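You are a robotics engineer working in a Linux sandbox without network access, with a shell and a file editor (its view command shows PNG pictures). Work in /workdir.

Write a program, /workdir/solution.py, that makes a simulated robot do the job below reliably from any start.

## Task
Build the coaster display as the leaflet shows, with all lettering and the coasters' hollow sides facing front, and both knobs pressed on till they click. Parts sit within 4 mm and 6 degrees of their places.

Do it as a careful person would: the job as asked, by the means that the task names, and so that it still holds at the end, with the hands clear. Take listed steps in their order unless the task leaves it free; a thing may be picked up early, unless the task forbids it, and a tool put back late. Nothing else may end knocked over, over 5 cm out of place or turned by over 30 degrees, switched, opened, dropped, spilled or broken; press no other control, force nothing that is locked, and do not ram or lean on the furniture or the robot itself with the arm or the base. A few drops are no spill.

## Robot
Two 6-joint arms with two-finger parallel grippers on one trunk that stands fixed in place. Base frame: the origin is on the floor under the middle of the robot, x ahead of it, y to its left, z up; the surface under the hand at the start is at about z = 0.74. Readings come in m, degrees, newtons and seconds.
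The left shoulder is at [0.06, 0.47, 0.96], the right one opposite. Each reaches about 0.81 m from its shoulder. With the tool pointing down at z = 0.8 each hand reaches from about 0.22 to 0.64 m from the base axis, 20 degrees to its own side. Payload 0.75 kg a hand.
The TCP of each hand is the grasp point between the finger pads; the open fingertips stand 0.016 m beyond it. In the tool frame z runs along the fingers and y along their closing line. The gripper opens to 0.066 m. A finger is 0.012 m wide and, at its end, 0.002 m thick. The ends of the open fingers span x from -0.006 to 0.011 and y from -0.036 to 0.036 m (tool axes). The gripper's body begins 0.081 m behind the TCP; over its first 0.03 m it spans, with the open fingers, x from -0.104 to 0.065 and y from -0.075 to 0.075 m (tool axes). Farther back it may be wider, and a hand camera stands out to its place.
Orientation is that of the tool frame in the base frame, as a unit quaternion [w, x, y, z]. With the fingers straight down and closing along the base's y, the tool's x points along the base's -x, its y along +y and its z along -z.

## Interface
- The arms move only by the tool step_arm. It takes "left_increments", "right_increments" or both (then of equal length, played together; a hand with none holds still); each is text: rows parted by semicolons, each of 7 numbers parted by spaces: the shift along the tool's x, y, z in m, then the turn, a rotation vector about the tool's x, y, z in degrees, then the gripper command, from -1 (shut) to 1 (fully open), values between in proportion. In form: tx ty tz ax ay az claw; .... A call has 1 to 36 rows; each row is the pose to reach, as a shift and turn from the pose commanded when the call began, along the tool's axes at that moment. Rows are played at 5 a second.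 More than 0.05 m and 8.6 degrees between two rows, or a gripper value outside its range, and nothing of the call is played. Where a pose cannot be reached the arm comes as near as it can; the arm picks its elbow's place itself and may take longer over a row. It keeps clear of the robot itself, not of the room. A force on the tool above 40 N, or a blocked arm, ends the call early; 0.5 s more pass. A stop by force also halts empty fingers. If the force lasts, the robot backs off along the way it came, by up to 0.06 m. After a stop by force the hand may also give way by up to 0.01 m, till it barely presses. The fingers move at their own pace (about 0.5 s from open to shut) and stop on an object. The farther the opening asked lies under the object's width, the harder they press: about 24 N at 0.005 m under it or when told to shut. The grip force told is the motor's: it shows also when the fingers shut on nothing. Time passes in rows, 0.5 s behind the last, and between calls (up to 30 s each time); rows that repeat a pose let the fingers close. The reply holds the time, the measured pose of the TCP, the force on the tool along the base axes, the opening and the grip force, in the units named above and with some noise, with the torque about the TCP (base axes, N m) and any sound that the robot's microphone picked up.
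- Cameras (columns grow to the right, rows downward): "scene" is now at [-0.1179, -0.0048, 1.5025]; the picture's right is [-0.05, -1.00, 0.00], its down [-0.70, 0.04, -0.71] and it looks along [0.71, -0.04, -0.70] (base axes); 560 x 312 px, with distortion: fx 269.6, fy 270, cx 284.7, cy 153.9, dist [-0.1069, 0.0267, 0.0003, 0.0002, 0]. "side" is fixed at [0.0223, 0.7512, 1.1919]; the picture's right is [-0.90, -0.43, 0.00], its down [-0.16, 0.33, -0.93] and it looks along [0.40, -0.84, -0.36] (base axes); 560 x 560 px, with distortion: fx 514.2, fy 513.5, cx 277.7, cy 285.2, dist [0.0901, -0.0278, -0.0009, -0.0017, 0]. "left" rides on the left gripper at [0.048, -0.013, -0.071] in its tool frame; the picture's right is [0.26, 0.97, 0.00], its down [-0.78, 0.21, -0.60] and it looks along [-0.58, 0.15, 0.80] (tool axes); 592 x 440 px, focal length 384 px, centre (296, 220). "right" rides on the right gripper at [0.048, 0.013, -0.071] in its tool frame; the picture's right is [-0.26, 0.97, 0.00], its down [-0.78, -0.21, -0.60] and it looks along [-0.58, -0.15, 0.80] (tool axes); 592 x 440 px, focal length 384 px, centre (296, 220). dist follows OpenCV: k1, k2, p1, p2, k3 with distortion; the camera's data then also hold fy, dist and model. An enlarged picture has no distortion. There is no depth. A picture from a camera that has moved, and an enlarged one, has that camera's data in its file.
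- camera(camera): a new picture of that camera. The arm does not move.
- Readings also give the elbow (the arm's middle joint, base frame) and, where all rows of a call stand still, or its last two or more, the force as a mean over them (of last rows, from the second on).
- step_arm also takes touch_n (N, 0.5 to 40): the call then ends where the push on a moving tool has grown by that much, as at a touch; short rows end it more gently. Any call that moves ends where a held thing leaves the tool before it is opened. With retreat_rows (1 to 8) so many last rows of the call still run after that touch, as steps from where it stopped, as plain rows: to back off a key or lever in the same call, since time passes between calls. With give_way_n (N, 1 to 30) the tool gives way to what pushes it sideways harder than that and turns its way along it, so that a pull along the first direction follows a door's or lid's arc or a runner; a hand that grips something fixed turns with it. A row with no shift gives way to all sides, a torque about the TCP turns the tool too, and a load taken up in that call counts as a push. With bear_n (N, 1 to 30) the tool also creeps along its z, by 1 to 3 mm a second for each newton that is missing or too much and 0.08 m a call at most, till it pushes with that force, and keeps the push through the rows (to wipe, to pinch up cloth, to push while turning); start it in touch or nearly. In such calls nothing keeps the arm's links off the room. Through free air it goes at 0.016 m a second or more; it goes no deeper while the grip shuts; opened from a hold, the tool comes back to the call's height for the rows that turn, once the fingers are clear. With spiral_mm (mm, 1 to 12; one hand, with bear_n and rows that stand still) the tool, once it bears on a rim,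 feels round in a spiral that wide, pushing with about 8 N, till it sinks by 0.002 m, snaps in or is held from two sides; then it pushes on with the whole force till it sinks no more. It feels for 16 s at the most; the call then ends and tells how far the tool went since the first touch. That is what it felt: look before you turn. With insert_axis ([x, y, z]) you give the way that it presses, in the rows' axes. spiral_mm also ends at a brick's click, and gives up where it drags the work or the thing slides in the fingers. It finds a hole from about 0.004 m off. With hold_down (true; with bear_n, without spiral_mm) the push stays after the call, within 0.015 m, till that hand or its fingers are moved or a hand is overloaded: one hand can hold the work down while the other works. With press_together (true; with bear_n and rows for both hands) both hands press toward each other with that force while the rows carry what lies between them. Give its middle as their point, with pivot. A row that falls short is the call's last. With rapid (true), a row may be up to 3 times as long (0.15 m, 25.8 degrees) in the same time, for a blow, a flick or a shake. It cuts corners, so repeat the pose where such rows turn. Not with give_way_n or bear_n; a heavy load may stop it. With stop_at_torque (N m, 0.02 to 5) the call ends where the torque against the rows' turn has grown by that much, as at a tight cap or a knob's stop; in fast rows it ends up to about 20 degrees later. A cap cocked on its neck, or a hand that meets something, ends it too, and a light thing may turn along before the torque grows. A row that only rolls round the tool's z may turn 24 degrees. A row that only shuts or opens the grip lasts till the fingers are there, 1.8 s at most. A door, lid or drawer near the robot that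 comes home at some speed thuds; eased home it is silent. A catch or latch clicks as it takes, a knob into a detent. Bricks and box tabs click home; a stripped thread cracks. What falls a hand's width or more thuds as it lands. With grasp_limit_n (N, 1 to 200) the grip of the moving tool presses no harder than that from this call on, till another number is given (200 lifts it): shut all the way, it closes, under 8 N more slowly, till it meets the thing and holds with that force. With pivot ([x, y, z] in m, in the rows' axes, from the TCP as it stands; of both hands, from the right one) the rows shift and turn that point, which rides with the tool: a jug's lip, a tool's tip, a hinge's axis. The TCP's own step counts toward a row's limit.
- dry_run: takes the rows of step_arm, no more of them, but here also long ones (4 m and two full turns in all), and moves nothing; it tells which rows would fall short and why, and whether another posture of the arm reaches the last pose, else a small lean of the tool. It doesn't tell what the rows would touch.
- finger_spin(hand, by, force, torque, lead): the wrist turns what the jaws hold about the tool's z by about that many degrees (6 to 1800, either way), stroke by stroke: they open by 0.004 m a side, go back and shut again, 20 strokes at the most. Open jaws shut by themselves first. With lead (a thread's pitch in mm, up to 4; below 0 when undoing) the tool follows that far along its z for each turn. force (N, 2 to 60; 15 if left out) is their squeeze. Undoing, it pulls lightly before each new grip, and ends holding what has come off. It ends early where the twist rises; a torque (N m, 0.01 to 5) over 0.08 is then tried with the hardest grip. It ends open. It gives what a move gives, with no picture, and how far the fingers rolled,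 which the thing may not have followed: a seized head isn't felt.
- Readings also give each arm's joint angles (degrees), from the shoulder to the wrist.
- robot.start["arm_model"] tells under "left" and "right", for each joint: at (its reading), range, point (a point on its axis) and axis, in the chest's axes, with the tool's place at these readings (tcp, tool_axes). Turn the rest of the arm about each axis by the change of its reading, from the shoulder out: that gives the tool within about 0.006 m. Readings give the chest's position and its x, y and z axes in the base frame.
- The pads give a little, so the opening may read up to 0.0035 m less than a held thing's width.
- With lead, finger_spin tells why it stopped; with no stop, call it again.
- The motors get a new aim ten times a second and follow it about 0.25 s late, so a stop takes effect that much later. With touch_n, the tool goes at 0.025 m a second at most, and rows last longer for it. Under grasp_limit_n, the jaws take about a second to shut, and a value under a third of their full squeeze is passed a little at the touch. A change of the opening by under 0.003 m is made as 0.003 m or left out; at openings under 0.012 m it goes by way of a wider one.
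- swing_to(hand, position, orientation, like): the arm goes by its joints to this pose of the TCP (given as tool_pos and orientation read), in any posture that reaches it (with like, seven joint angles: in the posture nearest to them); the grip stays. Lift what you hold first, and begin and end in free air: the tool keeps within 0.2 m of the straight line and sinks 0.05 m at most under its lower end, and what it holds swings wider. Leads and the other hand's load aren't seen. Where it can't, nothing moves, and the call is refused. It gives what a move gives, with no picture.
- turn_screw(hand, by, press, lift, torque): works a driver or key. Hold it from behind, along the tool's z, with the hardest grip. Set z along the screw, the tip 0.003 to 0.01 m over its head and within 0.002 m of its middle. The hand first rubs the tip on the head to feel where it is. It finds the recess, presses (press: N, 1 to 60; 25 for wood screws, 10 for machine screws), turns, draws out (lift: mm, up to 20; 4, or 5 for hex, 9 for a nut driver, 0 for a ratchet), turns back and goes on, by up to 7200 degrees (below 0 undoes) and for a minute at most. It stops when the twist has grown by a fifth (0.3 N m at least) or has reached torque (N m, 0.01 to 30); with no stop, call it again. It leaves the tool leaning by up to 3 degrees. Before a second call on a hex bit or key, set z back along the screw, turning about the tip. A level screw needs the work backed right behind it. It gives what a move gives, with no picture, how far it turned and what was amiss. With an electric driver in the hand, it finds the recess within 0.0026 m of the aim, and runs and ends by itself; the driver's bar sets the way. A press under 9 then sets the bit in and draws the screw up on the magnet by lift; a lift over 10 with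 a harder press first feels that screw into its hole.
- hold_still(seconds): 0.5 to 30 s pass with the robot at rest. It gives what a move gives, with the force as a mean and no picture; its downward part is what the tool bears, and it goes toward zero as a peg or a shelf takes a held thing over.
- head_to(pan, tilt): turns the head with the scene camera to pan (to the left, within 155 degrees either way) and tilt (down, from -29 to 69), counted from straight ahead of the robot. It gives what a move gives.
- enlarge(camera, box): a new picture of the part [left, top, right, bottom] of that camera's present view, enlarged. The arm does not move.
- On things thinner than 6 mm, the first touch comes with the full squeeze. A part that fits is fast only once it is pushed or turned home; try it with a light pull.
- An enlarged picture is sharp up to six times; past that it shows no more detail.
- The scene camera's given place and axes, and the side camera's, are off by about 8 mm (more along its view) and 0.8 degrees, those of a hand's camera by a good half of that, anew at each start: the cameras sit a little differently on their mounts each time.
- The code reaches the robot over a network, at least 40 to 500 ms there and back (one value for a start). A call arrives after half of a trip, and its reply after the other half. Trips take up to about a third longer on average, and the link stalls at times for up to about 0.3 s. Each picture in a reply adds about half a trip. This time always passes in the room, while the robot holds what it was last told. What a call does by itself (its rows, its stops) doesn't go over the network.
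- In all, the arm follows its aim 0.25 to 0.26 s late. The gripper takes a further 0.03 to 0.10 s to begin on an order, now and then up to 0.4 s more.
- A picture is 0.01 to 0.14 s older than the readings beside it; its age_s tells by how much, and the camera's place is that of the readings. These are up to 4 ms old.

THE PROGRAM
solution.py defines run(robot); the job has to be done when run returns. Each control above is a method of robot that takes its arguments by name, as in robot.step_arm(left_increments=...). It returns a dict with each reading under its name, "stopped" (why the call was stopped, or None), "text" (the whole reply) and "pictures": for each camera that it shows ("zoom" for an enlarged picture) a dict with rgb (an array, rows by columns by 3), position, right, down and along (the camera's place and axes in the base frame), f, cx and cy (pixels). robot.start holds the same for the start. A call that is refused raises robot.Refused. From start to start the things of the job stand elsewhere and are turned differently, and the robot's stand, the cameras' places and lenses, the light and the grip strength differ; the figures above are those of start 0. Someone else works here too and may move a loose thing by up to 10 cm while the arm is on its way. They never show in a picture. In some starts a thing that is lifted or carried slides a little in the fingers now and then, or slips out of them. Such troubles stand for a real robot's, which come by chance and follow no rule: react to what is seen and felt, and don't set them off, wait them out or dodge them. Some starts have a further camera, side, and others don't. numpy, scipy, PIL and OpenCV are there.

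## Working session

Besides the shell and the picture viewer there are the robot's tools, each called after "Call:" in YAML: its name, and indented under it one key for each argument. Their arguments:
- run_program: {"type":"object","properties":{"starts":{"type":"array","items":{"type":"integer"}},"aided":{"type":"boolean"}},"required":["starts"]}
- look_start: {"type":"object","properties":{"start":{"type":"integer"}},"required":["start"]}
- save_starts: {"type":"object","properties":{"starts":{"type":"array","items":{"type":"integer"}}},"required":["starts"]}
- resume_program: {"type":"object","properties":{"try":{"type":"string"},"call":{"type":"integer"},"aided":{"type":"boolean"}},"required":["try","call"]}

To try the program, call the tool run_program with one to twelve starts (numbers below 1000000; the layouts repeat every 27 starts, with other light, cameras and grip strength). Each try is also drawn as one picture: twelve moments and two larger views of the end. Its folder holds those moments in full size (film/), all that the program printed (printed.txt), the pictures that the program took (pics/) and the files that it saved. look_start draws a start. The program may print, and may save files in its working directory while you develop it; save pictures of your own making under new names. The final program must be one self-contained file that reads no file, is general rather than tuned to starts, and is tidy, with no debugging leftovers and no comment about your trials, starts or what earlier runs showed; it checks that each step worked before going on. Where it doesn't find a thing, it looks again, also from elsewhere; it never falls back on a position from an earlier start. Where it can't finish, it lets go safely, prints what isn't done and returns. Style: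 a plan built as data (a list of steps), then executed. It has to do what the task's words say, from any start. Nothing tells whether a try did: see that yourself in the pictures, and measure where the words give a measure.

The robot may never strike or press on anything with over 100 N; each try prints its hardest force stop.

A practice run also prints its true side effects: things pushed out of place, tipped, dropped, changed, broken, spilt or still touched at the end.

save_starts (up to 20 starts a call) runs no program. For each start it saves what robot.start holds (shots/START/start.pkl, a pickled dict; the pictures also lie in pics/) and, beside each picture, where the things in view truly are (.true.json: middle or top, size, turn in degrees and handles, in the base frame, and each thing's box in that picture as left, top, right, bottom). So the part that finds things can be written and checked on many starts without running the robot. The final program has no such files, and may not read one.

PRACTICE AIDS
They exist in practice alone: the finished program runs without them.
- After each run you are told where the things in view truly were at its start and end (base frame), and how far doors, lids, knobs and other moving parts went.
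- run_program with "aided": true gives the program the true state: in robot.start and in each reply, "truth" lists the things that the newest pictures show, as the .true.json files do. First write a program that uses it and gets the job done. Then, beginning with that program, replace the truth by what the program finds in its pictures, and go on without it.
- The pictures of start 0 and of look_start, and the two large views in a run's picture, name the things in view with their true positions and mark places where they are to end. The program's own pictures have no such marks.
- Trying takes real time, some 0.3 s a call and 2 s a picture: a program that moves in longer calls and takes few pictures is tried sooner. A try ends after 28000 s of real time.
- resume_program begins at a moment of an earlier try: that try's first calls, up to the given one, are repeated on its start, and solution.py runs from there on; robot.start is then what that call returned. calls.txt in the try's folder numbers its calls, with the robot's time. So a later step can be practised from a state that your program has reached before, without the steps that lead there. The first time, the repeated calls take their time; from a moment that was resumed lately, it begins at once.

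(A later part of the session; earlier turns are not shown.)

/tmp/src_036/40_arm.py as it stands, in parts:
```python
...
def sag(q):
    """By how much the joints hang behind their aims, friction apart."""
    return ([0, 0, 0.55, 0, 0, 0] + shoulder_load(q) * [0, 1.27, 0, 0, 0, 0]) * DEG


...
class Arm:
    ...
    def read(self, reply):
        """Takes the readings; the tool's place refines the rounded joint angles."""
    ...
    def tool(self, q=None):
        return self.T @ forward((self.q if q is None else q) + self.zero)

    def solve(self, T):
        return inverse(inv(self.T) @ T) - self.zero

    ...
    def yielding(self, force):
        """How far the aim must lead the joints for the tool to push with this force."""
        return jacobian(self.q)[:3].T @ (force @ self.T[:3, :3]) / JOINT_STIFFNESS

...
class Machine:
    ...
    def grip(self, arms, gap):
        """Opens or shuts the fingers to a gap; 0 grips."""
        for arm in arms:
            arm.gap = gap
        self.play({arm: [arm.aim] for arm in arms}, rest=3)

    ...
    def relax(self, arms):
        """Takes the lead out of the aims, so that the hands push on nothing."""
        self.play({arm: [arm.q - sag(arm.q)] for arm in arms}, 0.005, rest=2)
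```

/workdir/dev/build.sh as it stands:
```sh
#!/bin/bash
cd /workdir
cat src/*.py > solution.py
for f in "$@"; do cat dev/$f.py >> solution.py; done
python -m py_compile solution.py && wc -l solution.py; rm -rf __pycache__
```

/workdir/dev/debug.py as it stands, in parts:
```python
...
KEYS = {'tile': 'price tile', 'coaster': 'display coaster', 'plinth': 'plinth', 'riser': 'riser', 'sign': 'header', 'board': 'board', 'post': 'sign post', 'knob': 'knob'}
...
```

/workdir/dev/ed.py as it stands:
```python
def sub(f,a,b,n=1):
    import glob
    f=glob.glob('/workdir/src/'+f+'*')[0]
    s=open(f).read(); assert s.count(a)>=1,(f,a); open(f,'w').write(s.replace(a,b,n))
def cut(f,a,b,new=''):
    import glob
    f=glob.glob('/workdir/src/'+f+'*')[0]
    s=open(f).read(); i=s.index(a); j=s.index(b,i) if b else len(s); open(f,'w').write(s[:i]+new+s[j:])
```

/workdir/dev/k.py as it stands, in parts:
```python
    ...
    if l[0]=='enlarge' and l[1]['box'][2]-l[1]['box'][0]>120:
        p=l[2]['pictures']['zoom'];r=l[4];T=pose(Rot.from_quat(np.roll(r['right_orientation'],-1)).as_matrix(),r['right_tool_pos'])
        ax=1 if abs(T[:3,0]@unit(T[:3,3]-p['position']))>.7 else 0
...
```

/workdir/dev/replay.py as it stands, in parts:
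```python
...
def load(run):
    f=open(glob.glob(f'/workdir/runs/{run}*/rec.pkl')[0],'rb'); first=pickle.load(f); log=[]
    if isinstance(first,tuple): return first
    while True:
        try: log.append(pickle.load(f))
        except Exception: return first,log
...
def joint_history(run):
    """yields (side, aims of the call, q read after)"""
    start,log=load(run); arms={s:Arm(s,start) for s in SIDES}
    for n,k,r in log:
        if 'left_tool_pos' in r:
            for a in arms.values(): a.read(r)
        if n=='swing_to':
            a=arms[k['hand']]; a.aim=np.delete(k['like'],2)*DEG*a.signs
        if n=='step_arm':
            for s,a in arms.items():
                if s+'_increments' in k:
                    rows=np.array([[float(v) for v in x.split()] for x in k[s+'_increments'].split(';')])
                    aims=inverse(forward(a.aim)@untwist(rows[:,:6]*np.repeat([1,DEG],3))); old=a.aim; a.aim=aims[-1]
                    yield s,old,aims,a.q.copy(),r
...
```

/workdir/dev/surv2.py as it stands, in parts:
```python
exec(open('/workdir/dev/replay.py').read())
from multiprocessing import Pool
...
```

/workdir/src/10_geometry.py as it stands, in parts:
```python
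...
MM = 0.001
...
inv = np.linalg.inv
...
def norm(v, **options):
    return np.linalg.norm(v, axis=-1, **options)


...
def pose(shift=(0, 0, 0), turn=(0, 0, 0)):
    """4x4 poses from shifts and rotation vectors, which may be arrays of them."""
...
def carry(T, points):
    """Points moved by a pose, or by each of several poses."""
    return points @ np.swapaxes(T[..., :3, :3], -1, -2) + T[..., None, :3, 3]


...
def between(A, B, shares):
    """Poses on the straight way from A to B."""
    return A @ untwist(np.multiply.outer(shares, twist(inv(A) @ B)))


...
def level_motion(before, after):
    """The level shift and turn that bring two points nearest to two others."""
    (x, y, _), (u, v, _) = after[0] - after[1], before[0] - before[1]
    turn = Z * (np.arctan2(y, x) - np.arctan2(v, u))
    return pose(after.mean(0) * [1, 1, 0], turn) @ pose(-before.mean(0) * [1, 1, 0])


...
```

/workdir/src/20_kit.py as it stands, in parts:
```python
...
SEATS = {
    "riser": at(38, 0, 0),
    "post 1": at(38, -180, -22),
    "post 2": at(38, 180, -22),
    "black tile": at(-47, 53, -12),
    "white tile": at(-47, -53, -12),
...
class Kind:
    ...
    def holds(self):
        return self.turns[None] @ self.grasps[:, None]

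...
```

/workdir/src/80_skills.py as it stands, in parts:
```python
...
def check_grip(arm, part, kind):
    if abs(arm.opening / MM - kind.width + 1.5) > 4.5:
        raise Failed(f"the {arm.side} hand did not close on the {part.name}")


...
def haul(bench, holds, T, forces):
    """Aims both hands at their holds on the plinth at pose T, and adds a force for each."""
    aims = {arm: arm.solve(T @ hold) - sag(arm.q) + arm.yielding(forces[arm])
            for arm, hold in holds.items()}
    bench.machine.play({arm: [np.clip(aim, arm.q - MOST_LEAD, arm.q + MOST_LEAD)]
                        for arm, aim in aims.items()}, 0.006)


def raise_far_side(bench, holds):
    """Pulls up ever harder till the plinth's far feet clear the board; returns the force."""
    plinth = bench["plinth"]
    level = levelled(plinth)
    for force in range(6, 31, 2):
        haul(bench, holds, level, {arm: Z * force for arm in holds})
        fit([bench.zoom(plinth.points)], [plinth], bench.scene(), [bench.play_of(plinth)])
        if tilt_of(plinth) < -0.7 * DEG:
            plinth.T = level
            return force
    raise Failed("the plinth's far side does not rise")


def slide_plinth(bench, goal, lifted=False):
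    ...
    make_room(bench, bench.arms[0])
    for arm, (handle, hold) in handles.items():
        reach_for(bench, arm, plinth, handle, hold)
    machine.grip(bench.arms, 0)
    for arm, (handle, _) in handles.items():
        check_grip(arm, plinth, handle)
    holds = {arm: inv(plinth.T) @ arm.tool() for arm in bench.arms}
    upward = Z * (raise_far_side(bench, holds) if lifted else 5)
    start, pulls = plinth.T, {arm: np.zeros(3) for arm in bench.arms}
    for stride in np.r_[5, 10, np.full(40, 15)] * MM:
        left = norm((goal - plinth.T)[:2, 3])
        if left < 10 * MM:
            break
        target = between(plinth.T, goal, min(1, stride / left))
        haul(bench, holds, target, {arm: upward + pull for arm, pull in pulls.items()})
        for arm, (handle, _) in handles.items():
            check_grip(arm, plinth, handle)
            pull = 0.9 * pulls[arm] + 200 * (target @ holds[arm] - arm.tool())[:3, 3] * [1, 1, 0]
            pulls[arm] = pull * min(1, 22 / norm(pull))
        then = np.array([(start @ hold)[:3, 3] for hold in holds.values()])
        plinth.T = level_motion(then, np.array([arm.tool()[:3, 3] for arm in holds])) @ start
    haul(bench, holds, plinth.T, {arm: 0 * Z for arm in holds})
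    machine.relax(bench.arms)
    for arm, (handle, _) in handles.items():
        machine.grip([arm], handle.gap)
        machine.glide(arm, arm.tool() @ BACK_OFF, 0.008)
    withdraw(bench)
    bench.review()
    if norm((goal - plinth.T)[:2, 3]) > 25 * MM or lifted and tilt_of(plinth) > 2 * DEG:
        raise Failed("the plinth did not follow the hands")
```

```bash
cd /workdir; grep -A8 slide_plinth runs/039_start200/log.txt | cut -c1-150; python - <<'E'
exec(open('/workdir/dev/replay.py').read())
start,log=load('039_start200'); last=None
for i,(n,k,r) in enumerate(log):
    for t in r.get('truth') or []:
        if 'plinth' in t['name']:
            v=(tuple(np.round(t['centre'][:2],3)),t['yaw'])
            if last is None or abs(v[1]-last[1])>=1 or norm(np.subtract(v[0],last[0]))>.004: print(i,n,[float(x) for x in v[0]],v[1]); last=v
for i in range(172,200):
    n,k,r=log[i]
    if n=='step_arm': print(i,list(k),r['left_tool_pos'],r['right_tool_pos'],r['left_wrist_force'],r['right_wrist_force'],r['left_opening'],r['right_opening'])
E
```

```text
 > slide_plinth [-137.55   34.58    0.14] False t=314 call 154
   look 12 plinth 0.96 part [-0.05  0.07 -0.    0.    0.    0.05] arm [-0.42 -0.1  -1.56]
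   look 13 plinth 0.94 part [ 0.02  0.04 -0.    0.   -0.    0.02] arm [-0.36  1.26 -0.61]
 > take riser right 0.0 t=439 call 229
   look 14 riser 1.00 part [ 0.05  0.23 -0.   -0.   -0.    0.  ] arm [0.39 0.45 0.84]
   look 15 riser 0.96 part [-0.43 -0.91 -0.21 -0.58  0.19  0.06] arm [0.13 0.6  0.36]
 > put riser on plinth t=480 call 247
   look 16 riser 0.97 part [-0.8   0.8  -1.02  0.08  0.07 -0.  ] arm [-0.83  0.74 -1.15]
   look 17 riser 0.97 part [ 0.22  1.58  0.32  0.26 -0.15 -0.11] arm [-0.1   1.43  0.18]
0 swing_to [0.497, -0.044] -90.0
184 step_arm [0.496, -0.044] -89.0
185 step_arm [0.49, -0.042] -88.0
186 step_arm [0.485, -0.04] -87.0
187 step_arm [0.478, -0.038] -86.0
188 step_arm [0.471, -0.037] -85.0
189 step_arm [0.464, -0.035] -84.0
190 step_arm [0.456, -0.034] -84.0
191 step_arm [0.448, -0.033] -82.0
192 step_arm [0.44, -0.033] -82.0
193 step_arm [0.432, -0.032] -81.0
194 step_arm [0.424, -0.032] -80.0
195 step_arm [0.416, -0.031] -79.0
196 step_arm [0.406, -0.03] -81.0
197 step_arm [0.398, -0.029] -81.0
198 step_arm [0.391, -0.027] -80.0
199 step_arm [0.384, -0.026] -79.0
200 step_arm [0.379, -0.026] -80.0
201 step_arm [0.373, -0.025] -80.0
202 step_arm [0.368, -0.024] -80.0
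203 step_arm [0.364, -0.023] -80.0
208 step_arm [0.362, -0.023] -81.0
173 ['right_increments'] [0.5365, 0.0173, 0.8123] [0.5413, -0.1211, 0.8433] [-3.0, 2.0, 1.2] [-4.3, -2.4, 0.9] 0.0256 0.0256
174 ['right_increments'] [0.5365, 0.0172, 0.8122] [0.539, -0.1181, 0.8374] [-2.1, 1.8, 0.3] [-3.0, -2.0, 0.3] 0.0256 0.0256
175 ['right_increments'] [0.5365, 0.0172, 0.8121] [0.5385, -0.116, 0.8322] [-3.4, 2.6, 1.0] [-5.0, -3.0, 0.9] 0.0256 0.0256
176 ['right_increments'] [0.5365, 0.0172, 0.812] [0.5396, -0.1128, 0.8287] [-2.6, 1.6, 0.0] [-6.4, -3.0, 0.4] 0.0256 0.0256
177 ['right_increments'] [0.5363, 0.0172, 0.8117] [0.541, -0.1114, 0.8247] [-2.8, 1.0, 0.4] [-3.2, -2.0, 0.5] 0.0256 0.0256
178 ['right_increments'] [0.5363, 0.0172, 0.8116] [0.5403, -0.1085, 0.8208] [-2.3, 0.5, 0.3] [-5.4, -2.6, 1.3] 0.0256 0.0256
179 ['right_increments'] [0.5363, 0.0172, 0.8115] [0.541, -0.1074, 0.8189] [-2.3, 1.5, 0.5] [-5.7, -2.7, 1.3] 0.0256 0.0256
180 ['right_increments'] [0.5363, 0.0172, 0.8114] [0.5405, -0.1066, 0.8185] [-1.2, 2.0, 0.5] [-3.5, -1.5, 1.2] 0.0256 0.0256
182 ['left_increments', 'right_increments'] [0.5356, 0.0168, 0.8111] [0.54, -0.1065, 0.8184] [-3.8, 4.1, 0.8] [-5.3, -3.1, 3.0] 0.0076 0.0078
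183 ['left_increments', 'right_increments'] [0.5354, 0.0169, 0.8112] [0.5398, -0.1068, 0.8185] [7.7, -5.2, -4.8] [7.9, 3.4, -4.1] 0.0076 0.0078
184 ['left_increments', 'right_increments'] [0.5336, 0.0178, 0.812] [0.5383, -0.1061, 0.8192] [11.3, -9.0, -7.6] [12.0, 5.6, -6.0] 0.0076 0.0078
185 ['left_increments', 'right_increments'] [0.5264, 0.0206, 0.8127] [0.5337, -0.1036, 0.8196] [14.8, -9.0, -5.2] [14.8, 5.5, -5.4] 0.0076 0.0078
186 ['left_increments', 'right_increments'] [0.5194, 0.0236, 0.8124] [0.5289, -0.1009, 0.8196] [14.5, -10.2, -6.4] [15.1, 6.1, -4.4] 0.0076 0.0078
187 ['left_increments', 'right_increments'] [0.5119, 0.0262, 0.8118] [0.5237, -0.0982, 0.8191] [12.8, -6.6, -5.5] [17.8, 5.2, -5.5] 0.0076 0.0078
188 ['left_increments', 'right_increments'] [0.5045, 0.0285, 0.8117] [0.5179, -0.0961, 0.8192] [13.0, -6.7, -4.5] [15.8, 2.3, -5.7] 0.0076 0.0078
189 ['left_increments', 'right_increments'] [0.4964, 0.0305, 0.8116] [0.5113, -0.0938, 0.819] [13.8, -6.3, -4.8] [16.7, 2.0, -4.8] 0.0076 0.0078
190 ['left_increments', 'right_increments'] [0.488, 0.0324, 0.8117] [0.5041, -0.092, 0.819] [13.3, -4.3, -4.6] [17.7, 2.9, -3.6] 0.0076 0.0078
191 ['left_increments', 'right_increments'] [0.4783, 0.0335, 0.8116] [0.4967, -0.0905, 0.8189] [10.0, -3.6, -1.7] [17.4, 0.9, -3.2] 0.0076 0.0078
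192 ['left_increments', 'right_increments'] [0.4705, 0.0345, 0.8118] [0.4892, -0.0895, 0.8192] [12.3, -3.1, -3.7] [19.0, 1.6, -3.5] 0.0076 0.0078
193 ['left_increments', 'right_increments'] [0.4618, 0.0357, 0.8116] [0.4823, -0.0882, 0.8189] [11.2, -4.2, -3.5] [18.7, -0.6, -4.1] 0.0076 0.0078
194 ['left_increments', 'right_increments'] [0.4522, 0.0368, 0.8114] [0.4747, -0.0868, 0.8189] [10.2, -1.9, -1.9] [20.1, 1.2, -4.9] 0.0076 0.0078
195 ['left_increments', 'right_increments'] [0.4433, 0.0377, 0.8114] [0.4675, -0.0852, 0.8189] [10.3, -1.8, -2.9] [19.0, 0.2, -4.5] 0.0076 0.0078
196 ['left_increments', 'right_increments'] [0.4353, 0.038, 0.8112] [0.4569, -0.0854, 0.819] [11.9, -7.2, -4.4] [16.0, -4.1, -2.2] 0.0076 0.0078
197 ['left_increments', 'right_increments'] [0.4274, 0.0396, 0.8113] [0.4484, -0.084, 0.8191] [10.6, -5.1, -5.6] [17.2, -2.4, -1.9] 0.0076 0.0078
198 ['left_increments', 'right_increments'] [0.4195, 0.0415, 0.8113] [0.4419, -0.0819, 0.8187] [10.3, -5.4, -3.2] [18.9, -2.1, -5.4] 0.0078 0.0078
199 ['left_increments', 'right_increments'] [0.4122, 0.0429, 0.8112] [0.4359, -0.0803, 0.8186] [9.2, -5.1, -2.7] [21.1, -0.2, -4.3] 0.0078 0.0078
```

```bash
cd /workdir; python - <<'E'
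exec(open('dev/ed.py').read())
sub('80','''    """Aims both hands at their holds on the plinth at pose T, and adds a force for each."""
    aims = {arm: arm.solve(T @ hold) - sag(arm.q) + arm.yielding(forces[arm])
            for arm, hold in holds.items()}''','''    """Aims both hands at their holds on the plinth at pose T, and adds a force for each."""
    aims = {arm: arm.solve(T @ holds[arm]) - sag(arm.q) + arm.yielding(force)
            for arm, force in zip(holds, forces)}''')
sub('80',"{arm: Z * force for arm in holds}","[Z * force] * 2")
cut('80',"    start, pulls = plinth.T,","    machine.relax(bench.arms)\n    for arm, (handle, _) in handles.items():\n        machine.grip([arm], handle.gap)","""    start, pulls = plinth.T, np.zeros((2, 3))
    spots = np.array([hold[:3, 3] for hold in holds.values()])
    for stride in np.r_[5, 10, np.full(40, 15)] * MM:
        left = norm((goal - plinth.T)[:2, 3])
        if left < 10 * MM:
            break
        target = between(plinth.T, goal, min(1, stride / left))
        haul(bench, holds, target, upward + pulls)
        for arm, (handle, _) in handles.items():
            check_grip(arm, plinth, handle)
        hands = np.array([arm.tool()[:3, 3] for arm in holds])
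        pulls = 0.9 * pulls + 200 * (carry(target, spots) - hands) * [1, 1, 0]
        pulls *= min(1, 22 / norm(pulls).max())
        plinth.T = level_motion(carry(start, spots), hands) @ start
    haul(bench, holds, plinth.T, 0 * pulls)
""")
E
cat dev/t3.py; dev/build.sh debug t3; python - <<'E'
import pickle,cv2,numpy as np,os
rows=[]
for s in range(300,380):
    P=pickle.load(open(f'/workdir/shots/{s}/start.pkl','rb'))['pictures']; r=[s]
    for c in ('scene','left','right'):
        im=P[c]['rgb'].astype('f4'); lv=im.mean(-1); br=im[lv>np.percentile(lv,70)]; w=np.median(br,0)
        g=cv2.GaussianBlur(lv,(0,0),1.2); noise=np.median(abs(lv-g))/w.mean()*100
        lap=np.percentile(abs(lv-g),99.5)/w.mean()
        r+=[w.mean(),(im.max(-1)>252).mean(),w[0]/w[2],w[1]*2/(w[0]+w[2]),noise,lap]
    rows.append(r+[P['scene']['f']])
A=np.array(rows); names=[c+' '+k for c in ('scene','left','right') for k in ('level','clip','r/b','g','noise','sharp')]+['f']
for j,n in enumerate(names,1):
    o=A[:,j].argsort(); f=lambda i:'%d:%.2f'%(A[i,0],A[i,j]); print(n,*map(f,o[:3]),'|','%.2f'%np.median(A[:,j]),'|',*map(f,o[-3:]))
E
```

```text
def run(robot):
    import traceback
    R = Recorder(robot); trace(); hooks(R); b = Bench(Machine(R))
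    out = open('log.txt', 'w'); real = print
    def log(*a):
        if str(a[0]).startswith('Trouble'): a = (*a, len(R.log))
        real(*a, file=out); out.flush()
        if not str(a[0]).startswith(' '): LINES.append(' '.join(map(str, a)))
    globals()['print'] = log; LINES = []; t0 = time.process_time()
    try: u = execute(b); print('UNDONE %s %s' % (u[0][0].__name__, u[0][1:]) if u else 'BUILT')
    except Exception as e: print(' ', traceback.format_exc()); print('CRASH', repr(e))
    print(' cpu', time.process_time() - t0)
    R.save(); real(*[l[:90] for l in LINES[:-1][:400] if l.startswith(('Trouble', 'back'))], LINES[-1], sep=' | '); dump(b)
2466 solution.py
scene level 357:165.33 355:172.00 341:173.00 | 205.67 | 313:240.00 308:242.33 339:246.67
scene clip 304:0.00 312:0.00 326:0.00 | 0.02 | 314:0.15 308:0.16 339:0.17
scene r/b 355:0.97 379:1.00 333:1.02 | 1.12 | 301:1.33 368:1.38 362:1.39
scene g 302:0.97 362:0.98 337:0.98 | 1.01 | 345:1.03 324:1.03 326:1.08
scene noise 308:0.25 323:0.28 325:0.28 | 0.45 | 343:0.93 315:0.98 353:1.04
scene sharp 308:0.16 337:0.16 342:0.17 | 0.23 | 341:0.32 353:0.32 330:0.32
left level 351:180.00 319:183.33 343:184.67 | 213.83 | 314:246.33 345:246.33 333:254.00
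left clip 304:0.00 322:0.00 318:0.00 | 0.01 | 352:0.21 333:0.23 324:0.25
left r/b 333:1.00 344:1.00 355:1.02 | 1.13 | 369:1.26 321:1.27 373:1.36
left g 373:0.96 364:0.98 361:0.99 | 1.01 | 304:1.04 352:1.05 324:1.05
left noise 372:0.24 316:0.25 318:0.26 | 0.48 | 325:0.84 304:0.88 337:0.94
left sharp 352:0.09 356:0.10 303:0.10 | 0.21 | 335:0.36 321:0.39 362:0.40
right level 353:152.33 340:167.67 365:168.00 | 199.17 | 349:238.67 378:239.33 314:243.00
right clip 340:0.00 353:0.00 332:0.00 | 0.02 | 362:0.15 314:0.21 378:0.22
right r/b 332:0.94 372:0.97 379:0.99 | 1.14 | 318:1.26 336:1.27 341:1.34
right g 322:0.99 364:1.00 341:1.00 | 1.02 | 343:1.04 378:1.04 314:1.04
right noise 354:0.29 359:0.31 344:0.33 | 0.51 | 368:0.91 304:0.92 340:0.96
right sharp 363:0.09 316:0.10 332:0.10 | 0.21 | 352:0.39 353:0.41 357:0.44
f 304:214.00 300:214.70 309:215.20 | 251.00 | 364:293.20 374:293.60 363:293.90
```

Call:
run_program:
  starts: [205,326,339,308,362,353,314,352,324,333]
  aided: true

```text
start 205: the program ran to its end; ended at 1548 s after 960 calls; force stops 0; side effects: none; picture: runs/044_start205/film.png
truly, at the start (base frame, m): terrazzo display plinth middle [0.559, -0.076, 0.777], turned -91.0 degrees; slotted oak riser middle [0.434, -0.074, 0.771], turned -91.0 degrees; purple display coaster middle [0.444, -0.395, 0.8], turned -91.0 degrees; blue display coaster middle [0.606, -0.38, 0.8], turned -91.0 degrees; green display coaster middle [0.336, -0.393, 0.8], turned -91.0 degrees; yellow display coaster middle [0.498, -0.379, 0.8], turned -91.0 degrees; orange display coaster middle [0.39, -0.378, 0.8], turned -91.0 degrees; red display coaster middle [0.552, -0.396, 0.8], turned -91.0 degrees; sign post middle [0.593, 0.264, 0.852],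 turned -91.0 degrees; sign post middle [0.592, 0.194, 0.852], turned -91.0 degrees; header sign middle [0.309, -0.026, 0.769], turned -92.0 degrees; black price tile middle [0.413, 0.231, 0.774], turned -91.0 degrees; white price tile middle [0.353, 0.232, 0.774], turned -91.0 degrees; post knob middle [0.518, 0.275, 0.762], turned -6.0 degrees; post knob middle [0.502, 0.176, 0.762], turned 118.0 degrees; coaster display work board middle [0.474, -0.075, 0.753], turned -91.0 degrees
truly, at the end (base frame, m): terrazzo display plinth middle [0.384, -0.043, 0.777], turned -89.0 degrees; slotted oak riser middle [0.421, -0.042, 0.813], turned -89.0 degrees; purple display coaster middle [0.419, 0.065, 0.868], turned -89.0 degrees; blue display coaster middle [0.421, -0.045, 0.868], turned -89.0 degrees; green display coaster middle [0.424, -0.146, 0.868], turned -89.0 degrees; yellow display coaster middle [0.37, 0.065, 0.823], turned -89.0 degrees; orange display coaster middle [0.372, -0.045, 0.823], turned -89.0 degrees; red display coaster middle [0.374, -0.152, 0.823], turned -89.0 degrees; sign post middle [0.417, 0.138, 0.871], turned -99.0 degrees; sign post middle [0.424, -0.222, 0.871], turned -130.0 degrees; header sign middle [0.421, -0.042, 0.943], turned -89.0 degrees; black price tile middle [0.335, 0.009, 0.8], turned -89.0 degrees; white price tile middle [0.337, -0.097, 0.8], turned -89.0 degrees; post knob middle [0.417, 0.138, 0.977], turned -104.0 degrees; post knob middle [0.424, -0.222, 0.977], turned -56.0 degrees
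Trouble: the riser is not where it was. 76 | BUILT

start 326: the program ran to its end; ended at 1506 s after 898 calls; force stops 0; side effects: none; picture: runs/044_start326/film.png
truly, at the start (base frame, m): terrazzo display plinth middle [0.501, 0.001, 0.777], turned -89.0 degrees; slotted oak riser middle [0.376, -0.001, 0.771], turned -89.0 degrees; purple display coaster middle [0.394, -0.321, 0.8], turned -89.0 degrees; blue display coaster middle [0.556, -0.302, 0.8], turned -89.0 degrees; green display coaster middle [0.286, -0.323, 0.8], turned -89.0 degrees; yellow display coaster middle [0.448, -0.304, 0.8], turned -89.0 degrees; orange display coaster middle [0.34, -0.306, 0.8], turned -89.0 degrees; red display coaster middle [0.502, -0.319, 0.8], turned -89.0 degrees; sign post middle [0.525, 0.341, 0.852], turned -89.0 degrees; sign post middle [0.526, 0.271, 0.852], turned -89.0 degrees; header sign middle [0.296, -0.002, 0.769], turned -89.0 degrees; black price tile middle [0.346, 0.303, 0.774], turned -89.0 degrees; white price tile middle [0.286, 0.302, 0.774], turned -89.0 degrees; post knob middle [0.435, 0.34, 0.762], turned -89.0 degrees; post knob middle [0.418, 0.241, 0.762], turned -166.0 degrees; coaster display work board middle [0.416, -0.001, 0.753], turned -89.0 degrees
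truly, at the end (base frame, m): terrazzo display plinth middle [0.353, 0.007, 0.777], turned -88.0 degrees; slotted oak riser middle [0.39, 0.009, 0.813], turned -88.0 degrees; purple display coaster middle [0.387, 0.113, 0.868], turned -88.0 degrees; blue display coaster middle [0.39, 0.008, 0.868], turned -88.0 degrees; green display coaster middle [0.394, -0.095, 0.868], turned -88.0 degrees; yellow display coaster middle [0.338, 0.11, 0.823], turned -88.0 degrees; orange display coaster middle [0.341, 0.009, 0.823], turned -88.0 degrees; red display coaster middle [0.345, -0.102, 0.823], turned -88.0 degrees; sign post middle [0.384, 0.189, 0.871], turned -113.0 degrees; sign post middle [0.396, -0.171, 0.871], turned -153.0 degrees; header sign middle [0.39, 0.009, 0.943], turned -88.0 degrees; black price tile middle [0.303, 0.059, 0.8], turned -88.0 degrees; white price tile middle [0.307, -0.047, 0.8], turned -88.0 degrees; post knob middle [0.384, 0.189, 0.977], turned -13.0 degrees; post knob middle [0.396, -0.171, 0.977], turned -159.0 degrees
Trouble: the riser is not where it was. 76 | BUILT

start 339: the program ran to its end; ended at 1419 s after 936 calls; force stops 0; side effects: none; picture: runs/044_start339/film.png
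truly, at the start (base frame, m): terrazzo display plinth middle [0.49, -0.026, 0.777], turned -89.0 degrees; slotted oak riser middle [0.365, -0.028, 0.771], turned -89.0 degrees; purple display coaster middle [0.383, -0.348, 0.8], turned -89.0 degrees; blue display coaster middle [0.545, -0.329, 0.8], turned -89.0 degrees; green display coaster middle [0.275, -0.35, 0.8], turned -89.0 degrees; yellow display coaster middle [0.437, -0.331, 0.8], turned -89.0 degrees; orange display coaster middle [0.329, -0.333, 0.8], turned -89.0 degrees; red display coaster middle [0.491, -0.346, 0.8], turned -89.0 degrees; sign post middle [0.515, 0.314, 0.852], turned -89.0 degrees; sign post middle [0.516, 0.244, 0.852], turned -89.0 degrees; header sign middle [0.285, -0.029, 0.769], turned -89.0 degrees; black price tile middle [0.336, 0.277, 0.774], turned -89.0 degrees; white price tile middle [0.276, 0.276, 0.774], turned -89.0 degrees; post knob middle [0.412, 0.288, 0.762], turned -62.0 degrees; post knob middle [0.426, 0.243, 0.762], turned -89.0 degrees; coaster display work board middle [0.405, -0.027, 0.753], turned -89.0 degrees
truly, at the end (base frame, m): terrazzo display plinth middle [0.367, -0.014, 0.777], turned -85.0 degrees; slotted oak riser middle [0.404, -0.01, 0.813], turned 95.0 degrees; purple display coaster middle [0.394, 0.098, 0.868], turned -85.0 degrees; blue display coaster middle [0.404, -0.013, 0.868], turned -85.0 degrees; green display coaster middle [0.413, -0.118, 0.868], turned -85.0 degrees; yellow display coaster middle [0.346, 0.094, 0.823], turned -85.0 degrees; orange display coaster middle [0.354, -0.012, 0.823], turned -85.0 degrees; red display coaster middle [0.364, -0.118, 0.823], turned -85.0 degrees; sign post middle [0.388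, 0.169, 0.871], turned 135.0 degrees; sign post middle [0.42, -0.189, 0.871], turned -156.0 degrees; header sign middle [0.404, -0.01, 0.943], turned -85.0 degrees; black price tile middle [0.315, 0.035, 0.8], turned -85.0 degrees; white price tile middle [0.324, -0.071, 0.8], turned -85.0 degrees; post knob middle [0.388, 0.169, 0.977], turned -178.0 degrees; post knob middle [0.42, -0.189, 0.977], turned 5.0 degrees
Trouble: the black tile did not stay in its place. 444 | BUILT

start 308: the program ran to its end; ended at 1479 s after 957 calls; force stops 0; side effects: none; picture: runs/044_start308/film.png
truly, at the start (base frame, m): terrazzo display plinth middle [0.497, -0.044, 0.777], turned -90.0 degrees; slotted oak riser middle [0.335, -0.007, 0.771], turned -90.0 degrees; purple display coaster middle [0.388, -0.365, 0.8], turned -90.0 degrees; blue display coaster middle [0.55, -0.348, 0.8], turned -90.0 degrees; green display coaster middle [0.28, -0.366, 0.8], turned -90.0 degrees; yellow display coaster middle [0.442, -0.349, 0.8], turned -90.0 degrees; orange display coaster middle [0.334, -0.35, 0.8], turned -90.0 degrees; red display coaster middle [0.496, -0.364, 0.8], turned -90.0 degrees; sign post middle [0.524, 0.296, 0.852], turned -90.0 degrees; sign post middle [0.525, 0.226, 0.852], turned -90.0 degrees; header sign middle [0.292, -0.046, 0.769], turned -90.0 degrees; black price tile middle [0.345, 0.259, 0.774], turned -90.0 degrees; white price tile middle [0.285, 0.259, 0.774], turned -90.0 degrees; post knob middle [0.459, 0.337, 0.762], turned 126.0 degrees; post knob middle [0.449, 0.223, 0.762], turned -90.0 degrees; coaster display work board middle [0.412, -0.045, 0.753], turned -90.0 degrees
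truly, at the end (base frame, m): terrazzo display plinth middle [0.367, -0.022, 0.777], turned -82.0 degrees; slotted oak riser middle [0.404, -0.016, 0.813], turned -82.0 degrees; purple display coaster middle [0.388, 0.091, 0.868], turned -82.0 degrees; blue display coaster middle [0.405, -0.017, 0.868], turned -82.0 degrees; green display coaster middle [0.419, -0.118, 0.868], turned -82.0 degrees; yellow display coaster middle [0.34, 0.084, 0.823], turned -82.0 degrees; orange display coaster middle [0.355, -0.021, 0.823], turned -82.0 degrees; red display coaster middle [0.37, -0.126, 0.823], turned -82.0 degrees; sign post middle [0.378, 0.161, 0.871], turned 157.0 degrees; sign post middle [0.43, -0.195, 0.871], turned 39.0 degrees; header sign middle [0.404, -0.017, 0.943], turned -82.0 degrees; black price tile middle [0.312, 0.023, 0.8], turned -82.0 degrees; white price tile middle [0.328, -0.082, 0.8], turned -82.0 degrees; post knob middle [0.378, 0.161, 0.977], turned -153.0 degrees; post knob middle [0.43, -0.195, 0.977], turned 83.0 degrees
BUILT

start 362: the program ran to its end; ended at 1667 s after 960 calls; force stops 0; side effects: none; picture: runs/044_start362/film.png
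truly, at the start (base frame, m): terrazzo display plinth middle [0.497, -0.045, 0.777], turned -90.0 degrees; slotted oak riser middle [0.335, -0.007, 0.771], turned -90.0 degrees; purple display coaster middle [0.388, -0.365, 0.8], turned -90.0 degrees; blue display coaster middle [0.549, -0.348, 0.8], turned -90.0 degrees; green display coaster middle [0.28, -0.366, 0.8], turned -90.0 degrees; yellow display coaster middle [0.441, -0.349, 0.8], turned -90.0 degrees; orange display coaster middle [0.333, -0.35, 0.8], turned -90.0 degrees; red display coaster middle [0.496, -0.365, 0.8], turned -90.0 degrees; sign post middle [0.525, 0.296, 0.852], turned -90.0 degrees; sign post middle [0.525, 0.226, 0.852], turned -90.0 degrees; header sign middle [0.292, -0.046, 0.769], turned -90.0 degrees; black price tile middle [0.345, 0.259, 0.774], turned -90.0 degrees; white price tile middle [0.285, 0.259, 0.774], turned -90.0 degrees; post knob middle [0.459, 0.337, 0.762], turned 126.0 degrees; post knob middle [0.449, 0.223, 0.762], turned -90.0 degrees; coaster display work board middle [0.412, -0.045, 0.753], turned -90.0 degrees
truly, at the end (base frame, m): terrazzo display plinth middle [0.379, -0.021, 0.777], turned -83.0 degrees; slotted oak riser middle [0.416, -0.016, 0.813], turned -83.0 degrees; purple display coaster middle [0.404, 0.087, 0.868], turned -83.0 degrees; blue display coaster middle [0.416, -0.017, 0.868], turned -83.0 degrees; green display coaster middle [0.429, -0.119, 0.868], turned -83.0 degrees; yellow display coaster middle [0.355, 0.08, 0.823], turned -83.0 degrees; orange display coaster middle [0.367, -0.02, 0.823], turned -83.0 degrees; red display coaster middle [0.381, -0.13, 0.823], turned -83.0 degrees; sign post middle [0.394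, 0.162, 0.871], turned 148.0 degrees; sign post middle [0.438, -0.195, 0.871], turned -21.0 degrees; header sign middle [0.416, -0.017, 0.943], turned -83.0 degrees; black price tile middle [0.325, 0.025, 0.8], turned -83.0 degrees; white price tile middle [0.338, -0.08, 0.8], turned -83.0 degrees; post knob middle [0.394, 0.162, 0.977], turned -70.0 degrees; post knob middle [0.438, -0.195, 0.977], turned 97.0 degrees
BUILT

start 353: the program ran to its end; ended at 1697 s after 892 calls; force stops 0; side effects: none; picture: runs/044_start353/film.png
truly, at the start (base frame, m): terrazzo display plinth middle [0.501, 0.001, 0.777], turned -89.0 degrees; slotted oak riser middle [0.376, -0.001, 0.771], turned -89.0 degrees; purple display coaster middle [0.394, -0.321, 0.8], turned -89.0 degrees; blue display coaster middle [0.556, -0.302, 0.8], turned -89.0 degrees; green display coaster middle [0.286, -0.323, 0.8], turned -89.0 degrees; yellow display coaster middle [0.448, -0.304, 0.8], turned -89.0 degrees; orange display coaster middle [0.34, -0.306, 0.8], turned -89.0 degrees; red display coaster middle [0.502, -0.319, 0.8], turned -89.0 degrees; sign post middle [0.525, 0.342, 0.852], turned -89.0 degrees; sign post middle [0.526, 0.272, 0.852], turned -89.0 degrees; header sign middle [0.296, -0.002, 0.769], turned -89.0 degrees; black price tile middle [0.346, 0.303, 0.774], turned -89.0 degrees; white price tile middle [0.286, 0.302, 0.774], turned -89.0 degrees; post knob middle [0.435, 0.34, 0.762], turned -89.0 degrees; post knob middle [0.418, 0.241, 0.762], turned -166.0 degrees; coaster display work board middle [0.416, 0.0, 0.753], turned -89.0 degrees
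truly, at the end (base frame, m): terrazzo display plinth middle [0.377, 0.003, 0.777], turned -89.0 degrees; slotted oak riser middle [0.414, 0.004, 0.813], turned -89.0 degrees; purple display coaster middle [0.412, 0.112, 0.868], turned -89.0 degrees; blue display coaster middle [0.414, 0.006, 0.868], turned -89.0 degrees; green display coaster middle [0.415, -0.1, 0.868], turned -89.0 degrees; yellow display coaster middle [0.363, 0.106, 0.823], turned -89.0 degrees; orange display coaster middle [0.365, 0.005, 0.823], turned -89.0 degrees; red display coaster middle [0.368, -0.101, 0.823], turned -89.0 degrees; sign post middle [0.41, 0.183, 0.871], turned 163.0 degrees; sign post middle [0.418, -0.176, 0.871], turned -136.0 degrees; header sign middle [0.414, 0.004, 0.943], turned -89.0 degrees; black price tile middle [0.328, 0.054, 0.8], turned -89.0 degrees; white price tile middle [0.331, -0.051, 0.8], turned -89.0 degrees; post knob middle [0.41, 0.183, 0.977], turned -19.0 degrees; post knob middle [0.418, -0.176, 0.977], turned 23.0 degrees
BUILT

start 314: the program ran to its end; ended at 1332 s after 944 calls; force stops 0; side effects: none; picture: runs/044_start314/film.png
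truly, at the start (base frame, m): terrazzo display plinth middle [0.544, -0.055, 0.777], turned -89.0 degrees; slotted oak riser middle [0.419, -0.057, 0.771], turned -89.0 degrees; purple display coaster middle [0.437, -0.377, 0.8], turned -89.0 degrees; blue display coaster middle [0.598, -0.358, 0.8], turned -89.0 degrees; green display coaster middle [0.329, -0.378, 0.8], turned -89.0 degrees; yellow display coaster middle [0.49, -0.36, 0.8], turned -89.0 degrees; orange display coaster middle [0.382, -0.362, 0.8], turned -89.0 degrees; red display coaster middle [0.545, -0.375, 0.8], turned -89.0 degrees; sign post middle [0.569, 0.285, 0.852], turned -89.0 degrees; sign post middle [0.57, 0.215, 0.852], turned -89.0 degrees; header sign middle [0.339, -0.058, 0.769], turned -89.0 degrees; black price tile middle [0.389, 0.248, 0.774], turned -89.0 degrees; white price tile middle [0.329, 0.247, 0.774], turned -89.0 degrees; post knob middle [0.478, 0.263, 0.762], turned -138.0 degrees; post knob middle [0.48, 0.214, 0.762], turned -89.0 degrees; coaster display work board middle [0.459, -0.056, 0.753], turned -89.0 degrees
truly, at the end (base frame, m): terrazzo display plinth middle [0.366, -0.027, 0.777], turned -88.0 degrees; slotted oak riser middle [0.403, -0.026, 0.813], turned -88.0 degrees; purple display coaster middle [0.4, 0.083, 0.868], turned -89.0 degrees; blue display coaster middle [0.403, -0.028, 0.868], turned -88.0 degrees; green display coaster middle [0.407, -0.129, 0.868], turned -88.0 degrees; yellow display coaster middle [0.35, 0.078, 0.823], turned -88.0 degrees; orange display coaster middle [0.354, -0.025, 0.823], turned -88.0 degrees; red display coaster middle [0.357, -0.131, 0.823], turned -88.0 degrees; sign post middle [0.398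, 0.154, 0.871], turned 170.0 degrees; sign post middle [0.408, -0.206, 0.871], turned -146.0 degrees; header sign middle [0.403, -0.026, 0.943], turned -88.0 degrees; black price tile middle [0.317, 0.024, 0.8], turned -88.0 degrees; white price tile middle [0.32, -0.082, 0.8], turned -88.0 degrees; post knob middle [0.397, 0.154, 0.977], turned -48.0 degrees; post knob middle [0.408, -0.206, 0.977], turned 77.0 degrees
Trouble: the riser is not where it was. 77 | Trouble: the left hand does not get to the sign. 738 | BUILT

start 352: the program ran to its end; ended at 1655 s after 923 calls; force stops 0; side effects: none; picture: runs/044_start352/film.png
truly, at the start (base frame, m): terrazzo display plinth middle [0.557, -0.004, 0.777], turned -90.0 degrees; slotted oak riser middle [0.432, -0.005, 0.771], turned -90.0 degrees; purple display coaster middle [0.446, -0.325, 0.8], turned -90.0 degrees; blue display coaster middle [0.608, -0.308, 0.8], turned -90.0 degrees; green display coaster middle [0.338, -0.325, 0.8], turned -90.0 degrees; yellow display coaster middle [0.5, -0.309, 0.8], turned -90.0 degrees; orange display coaster middle [0.392, -0.309, 0.8], turned -90.0 degrees; red display coaster middle [0.554, -0.324, 0.8], turned -90.0 degrees; sign post middle [0.585, 0.336, 0.852], turned -90.0 degrees; sign post middle [0.586, 0.266, 0.852], turned -90.0 degrees; header sign middle [0.352, -0.005, 0.769], turned -90.0 degrees; black price tile middle [0.406, 0.3, 0.774], turned -90.0 degrees; white price tile middle [0.346, 0.3, 0.774], turned -90.0 degrees; post knob middle [0.478, 0.375, 0.762], turned -154.0 degrees; post knob middle [0.496, 0.245, 0.762], turned 140.0 degrees; coaster display work board middle [0.472, -0.005, 0.753],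 turned -90.0 degrees
truly, at the end (base frame, m): terrazzo display plinth middle [0.384, 0.001, 0.777], turned -87.0 degrees; slotted oak riser middle [0.422, 0.003, 0.813], turned -87.0 degrees; purple display coaster middle [0.417, 0.11, 0.868], turned -87.0 degrees; blue display coaster middle [0.422, 0.005, 0.868], turned -87.0 degrees; green display coaster middle [0.426, -0.101, 0.868], turned -88.0 degrees; yellow display coaster middle [0.368, 0.104, 0.823], turned -87.0 degrees; orange display coaster middle [0.373, -0.002, 0.823], turned -87.0 degrees; red display coaster middle [0.377, -0.104, 0.823], turned -88.0 degrees; sign post middle [0.413, 0.183, 0.871], turned -42.0 degrees; sign post middle [0.43, -0.177, 0.871], turned -167.0 degrees; header sign middle [0.422, 0.003, 0.943], turned -87.0 degrees; black price tile middle [0.334, 0.053, 0.8], turned -87.0 degrees; white price tile middle [0.339, -0.054, 0.8], turned -87.0 degrees; post knob middle [0.414, 0.183, 0.977], turned -10.0 degrees; post knob middle [0.43, -0.177, 0.977], turned -48.0 degrees
BUILT

start 324: the program ran to its end; ended at 1435 s after 921 calls; force stops 0; side effects: none; picture: runs/044_start324/film.png
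truly, at the start (base frame, m): terrazzo display plinth middle [0.497, -0.014, 0.777], turned -91.0 degrees; slotted oak riser middle [0.377, -0.093, 0.771], turned 85.0 degrees; purple display coaster middle [0.379, -0.332, 0.8], turned -91.0 degrees; blue display coaster middle [0.542, -0.318, 0.8], turned -91.0 degrees; green display coaster middle [0.271, -0.33, 0.8], turned -91.0 degrees; yellow display coaster middle [0.434, -0.317, 0.8], turned -91.0 degrees; orange display coaster middle [0.326, -0.315, 0.8], turned -91.0 degrees; red display coaster middle [0.487, -0.334, 0.8], turned -91.0 degrees; sign post middle [0.532, 0.326, 0.852], turned -91.0 degrees; sign post middle [0.531, 0.256, 0.852], turned -91.0 degrees; header sign middle [0.292, -0.01, 0.769], turned -91.0 degrees; black price tile middle [0.352, 0.294, 0.774], turned -91.0 degrees; white price tile middle [0.292, 0.295, 0.774], turned -91.0 degrees; post knob middle [0.428, 0.332, 0.762], turned -123.0 degrees; post knob middle [0.441, 0.257, 0.762], turned -91.0 degrees; coaster display work board middle [0.412, -0.012, 0.753], turned -91.0 degrees
truly, at the end (base frame, m): terrazzo display plinth middle [0.365, 0.0, 0.777], turned -88.0 degrees; slotted oak riser middle [0.403, 0.002, 0.813], turned 92.0 degrees; purple display coaster middle [0.399, 0.107, 0.868], turned -88.0 degrees; blue display coaster middle [0.403, 0.002, 0.868], turned -88.0 degrees; green display coaster middle [0.407, -0.103, 0.868], turned -88.0 degrees; yellow display coaster middle [0.35, 0.103, 0.823], turned -88.0 degrees; orange display coaster middle [0.353, 0.003, 0.823], turned -88.0 degrees; red display coaster middle [0.357, -0.103, 0.823], turned -88.0 degrees; sign post middle [0.395, 0.182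, 0.871], turned 162.0 degrees; sign post middle [0.409, -0.178, 0.871], turned -176.0 degrees; header sign middle [0.402, 0.002, 0.943], turned -88.0 degrees; black price tile middle [0.316, 0.051, 0.8], turned -88.0 degrees; white price tile middle [0.32, -0.054, 0.8], turned -87.0 degrees; post knob middle [0.395, 0.181, 0.977], turned 131.0 degrees; post knob middle [0.409, -0.178, 0.977], turned 92.0 degrees
BUILT

start 333: the program ran to its end; ended at 1735 s after 1055 calls; force stops 0; side effects: none; picture: runs/044_start333/film.png
truly, at the start (base frame, m): terrazzo display plinth middle [0.496, -0.055, 0.777], turned -91.0 degrees; slotted oak riser middle [0.366, -0.035, 0.771], turned 82.0 degrees; purple display coaster middle [0.379, -0.373, 0.8], turned -91.0 degrees; blue display coaster middle [0.541, -0.359, 0.8], turned -91.0 degrees; green display coaster middle [0.271, -0.371, 0.8], turned -91.0 degrees; yellow display coaster middle [0.433, -0.358, 0.8], turned -91.0 degrees; orange display coaster middle [0.325, -0.356, 0.8], turned -91.0 degrees; red display coaster middle [0.487, -0.374, 0.8], turned -91.0 degrees; sign post middle [0.532, 0.285, 0.852], turned -91.0 degrees; sign post middle [0.531, 0.215, 0.852], turned -91.0 degrees; header sign middle [0.291, -0.051, 0.769], turned -91.0 degrees; black price tile middle [0.352, 0.253, 0.774], turned -91.0 degrees; white price tile middle [0.292, 0.254, 0.774], turned -91.0 degrees; post knob middle [0.442, 0.286, 0.762], turned -91.0 degrees; post knob middle [0.441, 0.216, 0.762], turned -91.0 degrees; coaster display work board middle [0.411, -0.053, 0.753], turned -91.0 degrees
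truly, at the end (base frame, m): terrazzo display plinth middle [0.366, -0.027, 0.777], turned -86.0 degrees; slotted oak riser middle [0.403, -0.025, 0.813], turned 94.0 degrees; purple display coaster middle [0.395, 0.084, 0.868], turned -86.0 degrees; blue display coaster middle [0.402, -0.027, 0.868], turned -86.0 degrees; green display coaster middle [0.41, -0.127, 0.868], turned -86.0 degrees; yellow display coaster middle [0.346, 0.08, 0.823], turned -86.0 degrees; orange display coaster middle [0.354, -0.025, 0.823], turned -86.0 degrees; red display coaster middle [0.361, -0.131, 0.823], turned -86.0 degrees; sign post middle [0.39, 0.155, 0.871], turned -112.0 degrees; sign post middle [0.416, -0.204, 0.871], turned -152.0 degrees; header sign middle [0.403, -0.025, 0.943], turned -86.0 degrees; black price tile middle [0.314, 0.022, 0.8], turned -86.0 degrees; white price tile middle [0.322, -0.084, 0.8], turned -86.0 degrees; post knob middle [0.39, 0.155, 0.977], turned 139.0 degrees; post knob middle [0.416, -0.204, 0.977], turned -86.0 degrees
Trouble: a move ended early: stopped in row 4 (right hand): the held thing left the tool;  | Trouble: the knob 2 is not where it was. 990 | BUILT
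```

```bash
cd /workdir; cat > dev/tol.py <<'E'
exec(open('/workdir/dev/replay.py').read())
import os
np.set_printoptions(precision=1,suppress=True)
W={}
for run in sorted(os.listdir('/workdir/runs')):
    if not any(run.startswith(a) for a in sys.argv[1:]): continue
    start,log=load(run); T=[r['truth'] for n,k,r in log[-6:] if r.get('truth')]
    if not T: continue
    T=max(T[::-1],key=len); P=[t for t in T if 'plinth' in t['name']][0]; Pm=pose([*P['centre'][:2],.791],Z*np.radians(P['yaw']+90))
    for n,S in SEATS.items():
        kind=[w for w in KEYS if w in n][0]; key=(n.split()[0]+' ' if kind in('tile','coaster') else '')+KEYS[kind]
        c=[(carry(inv(Pm@S),np.array([t['centre']]))[0]/MM) for t in T if key in t['name']]
        if c: e=min(c,key=lambda v:norm(v[:2])); W.setdefault(kind,[]).append((round(float(norm(e[:2])),1),run,n,e))
print(P)
for k,v in W.items():
    v.sort(key=lambda x:-x[0]); print(k,len(v),[(a,b[9:],e) for a,b,n,e in v[:4]])
E
python dev/tol.py 044 039_start1002 039_start71 039_start200 033; grep -B6 -A8 "black tile did not" runs/044_start339/log.txt | cut -c1-140; grep -B4 -A4 "does not get" runs/044_start314/log.txt | cut -c1-140;  grep -B6 -A12 "ended early" runs/044_start333/log.txt | cut -c1-140
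```

```text
{'name': 'terrazzo display plinth', 'centre': [0.379, -0.021, 0.777], 'size': [0.4, 0.13, 0.056], 'yaw': -83.0, 'tilt': 0, 'foot_top_z': [0.749, 0.805]}
riser 21 [(1.9, '188', array([-1.9,  0.1, 22. ])), (1.7, '181', array([-1. ,  1.4, 22. ])), (1.5, '200', array([-1.5,  0.3, 22. ])), (1.4, '174', array([-1. ,  0.9, 22. ]))]
post 42 [(2.9, '181', array([ -2.8,   0.4, 102. ])), (2.7, '163', array([ -2.7,  -0.1, 102. ])), (2.7, '168', array([ -2.7,   0.1, 102. ])), (2.7, '171', array([ -2.7,   0.3, 102. ]))]
tile 42 [(2.0, '188', array([-1.4, -1.4, 21. ])), (1.8, '171', array([-1.8,  0.3, 21. ])), (1.6, '200', array([-1.4, -0.8, 21. ])), (1.6, '200', array([-1.1, -1.1, 21. ]))]
coaster 126 [(3.9, '200', array([-1.4,  3.6,  0. ])), (3.9, '71', array([-0.3,  3.9,  0. ])), (3.8, '168', array([-1.1,  3.6, -0. ])), (3.8, '168', array([-1.4,  3.5, -0. ]))]
sign 21 [(1.7, '171', array([-1.7, -0.1, 20. ])), (1.5, '200', array([-1.5,  0.3, 20. ])), (1.4, '174', array([-1. ,  0.9, 20. ])), (1.4, '188', array([-1. , -0.9, 20. ]))]
knob 42 [(2.9, '181', array([-2.8,  0.4, 14. ])), (2.7, '163', array([-2.7, -0.1, 14. ])), (2.7, '168', array([-2.7,  0.1, 14. ])), (2.7, '171', array([-2.7,  0.3, 14. ]))]
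 > put black tile on plinth t=650 call 419
   look 40 black tile 0.76 part [-0.66  0.09 -0.39  0.64 -0.11  0.41] arm [-0.57 -0.61 -1.2 ]
   look 41 black tile 0.60 part [-0.69 -0.34 -0.01 -0.21  0.2  -0.22] arm [-0.5  -0.1   0.07]
   look 42 black tile 0.99 part [-0.35 -0.02  0.16 -0.17  0.06 -0.01] arm [-0.32 -0.11  0.24]
 > let_go black tile off [ 0.03 -0.39 -0.14] t=676 call 439
   look 43 black tile 0.36 part [ 0.   -0.11  0.02  0.    0.06 -0.04] arm [-0.39 -0.3  -0.05]
Trouble: the black tile did not stay in its place. 444
 > hunt black tile t=693 call 461
 > take purple coaster right 0.1 t=768 call 485
   look 44 purple coaster 0.98 part [-0.24 -0.14 -0.11 -0.    0.2  -0.09] arm [0.25 0.93 0.43]
   look 45 purple coaster 0.96 part [-0.35  0.61  1.22 -0.12  0.31  0.92] arm [ 0.66  0.6  -0.21]
 > put purple coaster on plinth t=801 call 501
   look 46 purple coaster 1.00 part [ 0.83  0.92 -0.65  0.14 -0.61 -0.43] arm [0.15 1.42 0.24]
   look 47 purple coaster 1.00 part [ 0.4   0.32 -0.34 -0.05 -0.03 -0.3 ] arm [0.44 0.43 0.1 ]
   look 48 purple coaster 1.00 part [ 0.03  0.2  -0.1  -0.14  0.31  0.02] arm [0.24 0.53 0.49]
 > let_go red coaster off [ 0.5  -0.36 -1.02] t=1032 call 719
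   look 79 red coaster 0.73 part [-0.7   1.91 -0.17  0.   -0.16 -0.03] arm [ 1.1  -0.39  0.67]
 > take sign left 0.2 t=1038 call 725
   look 80 sign 1.00 part [ 0.29 -0.65  0.    0.   -0.   -0.01] arm [-0.53  0.34  0.92]
Trouble: the left hand does not get to the sign. 738
 > take sign left 0.2 t=1070 call 756
   look 81 sign 1.00 part [ 0.22 -0.65  0.    0.   -0.   -0.02] arm [-0.41  0.24  0.86]
   look 82 sign 0.98 part [-0.39 -0.29  0.01  0.09  0.07 -0.13] arm [-0.32  0.64 -0.5 ]
 > put sign on plinth t=1102 call 774
 > take riser right 1.1 t=145 call 73
   look 0 riser 1.00 part [-0.01  0.04  0.    0.    0.    0.02] arm [ 0.21  1.03 -0.19]
   look 1 riser 0.98 part [ 0.4   0.67 -0.08  0.99  0.14 -0.13] arm [ 0.21  0.35 -0.28]
 > put riser on  t=189 call 92
Trouble: a move ended early: stopped in row 4 (right hand): the held thing left the tool; the commanded pose is now the measured one. 93
 > hunt riser t=205 call 110
 > take riser right 1.1 t=246 call 122
   look 2 riser 1.00 part [ 0.14 -0.03 -0.   -0.    0.    0.02] arm [0.37 1.17 0.14]
   look 3 riser 0.98 part [ 0.2   0.92 -0.39  0.69  0.23 -0.16] arm [ 0.27  0.57 -0.32]
 > put riser on  t=284 call 141
   look 4 riser 0.97 part [ 0.52 -0.67 -0.44 -0.27  0.09  0.01] arm [ 0.05  0.66 -0.  ]
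   look 5 riser 0.97 part [ 0.71 -0.12  0.21  0.    0.03  0.15] arm [0.32 0.73 0.22]
   look 6 riser 0.97 part [ 1.   -0.3   0.47  0.21 -0.08 -0.16] arm [0.17 0.92 0.43]
 > let_go riser off [ 1.85  1.   -0.5 ] t=308 call 157
   look 7 riser 1.00 part [ 1.31 -1.49 -0.   -0.   -0.   -0.19] arm [ 0.5   0.82 -0.21]
 > take sign left 1.3 t=314 call 163
   look 8 sign 0.99 part [ 0.17  0.19 -0.   -0.    0.   -0.01] arm [-0.52 -0.38  1.08]
```

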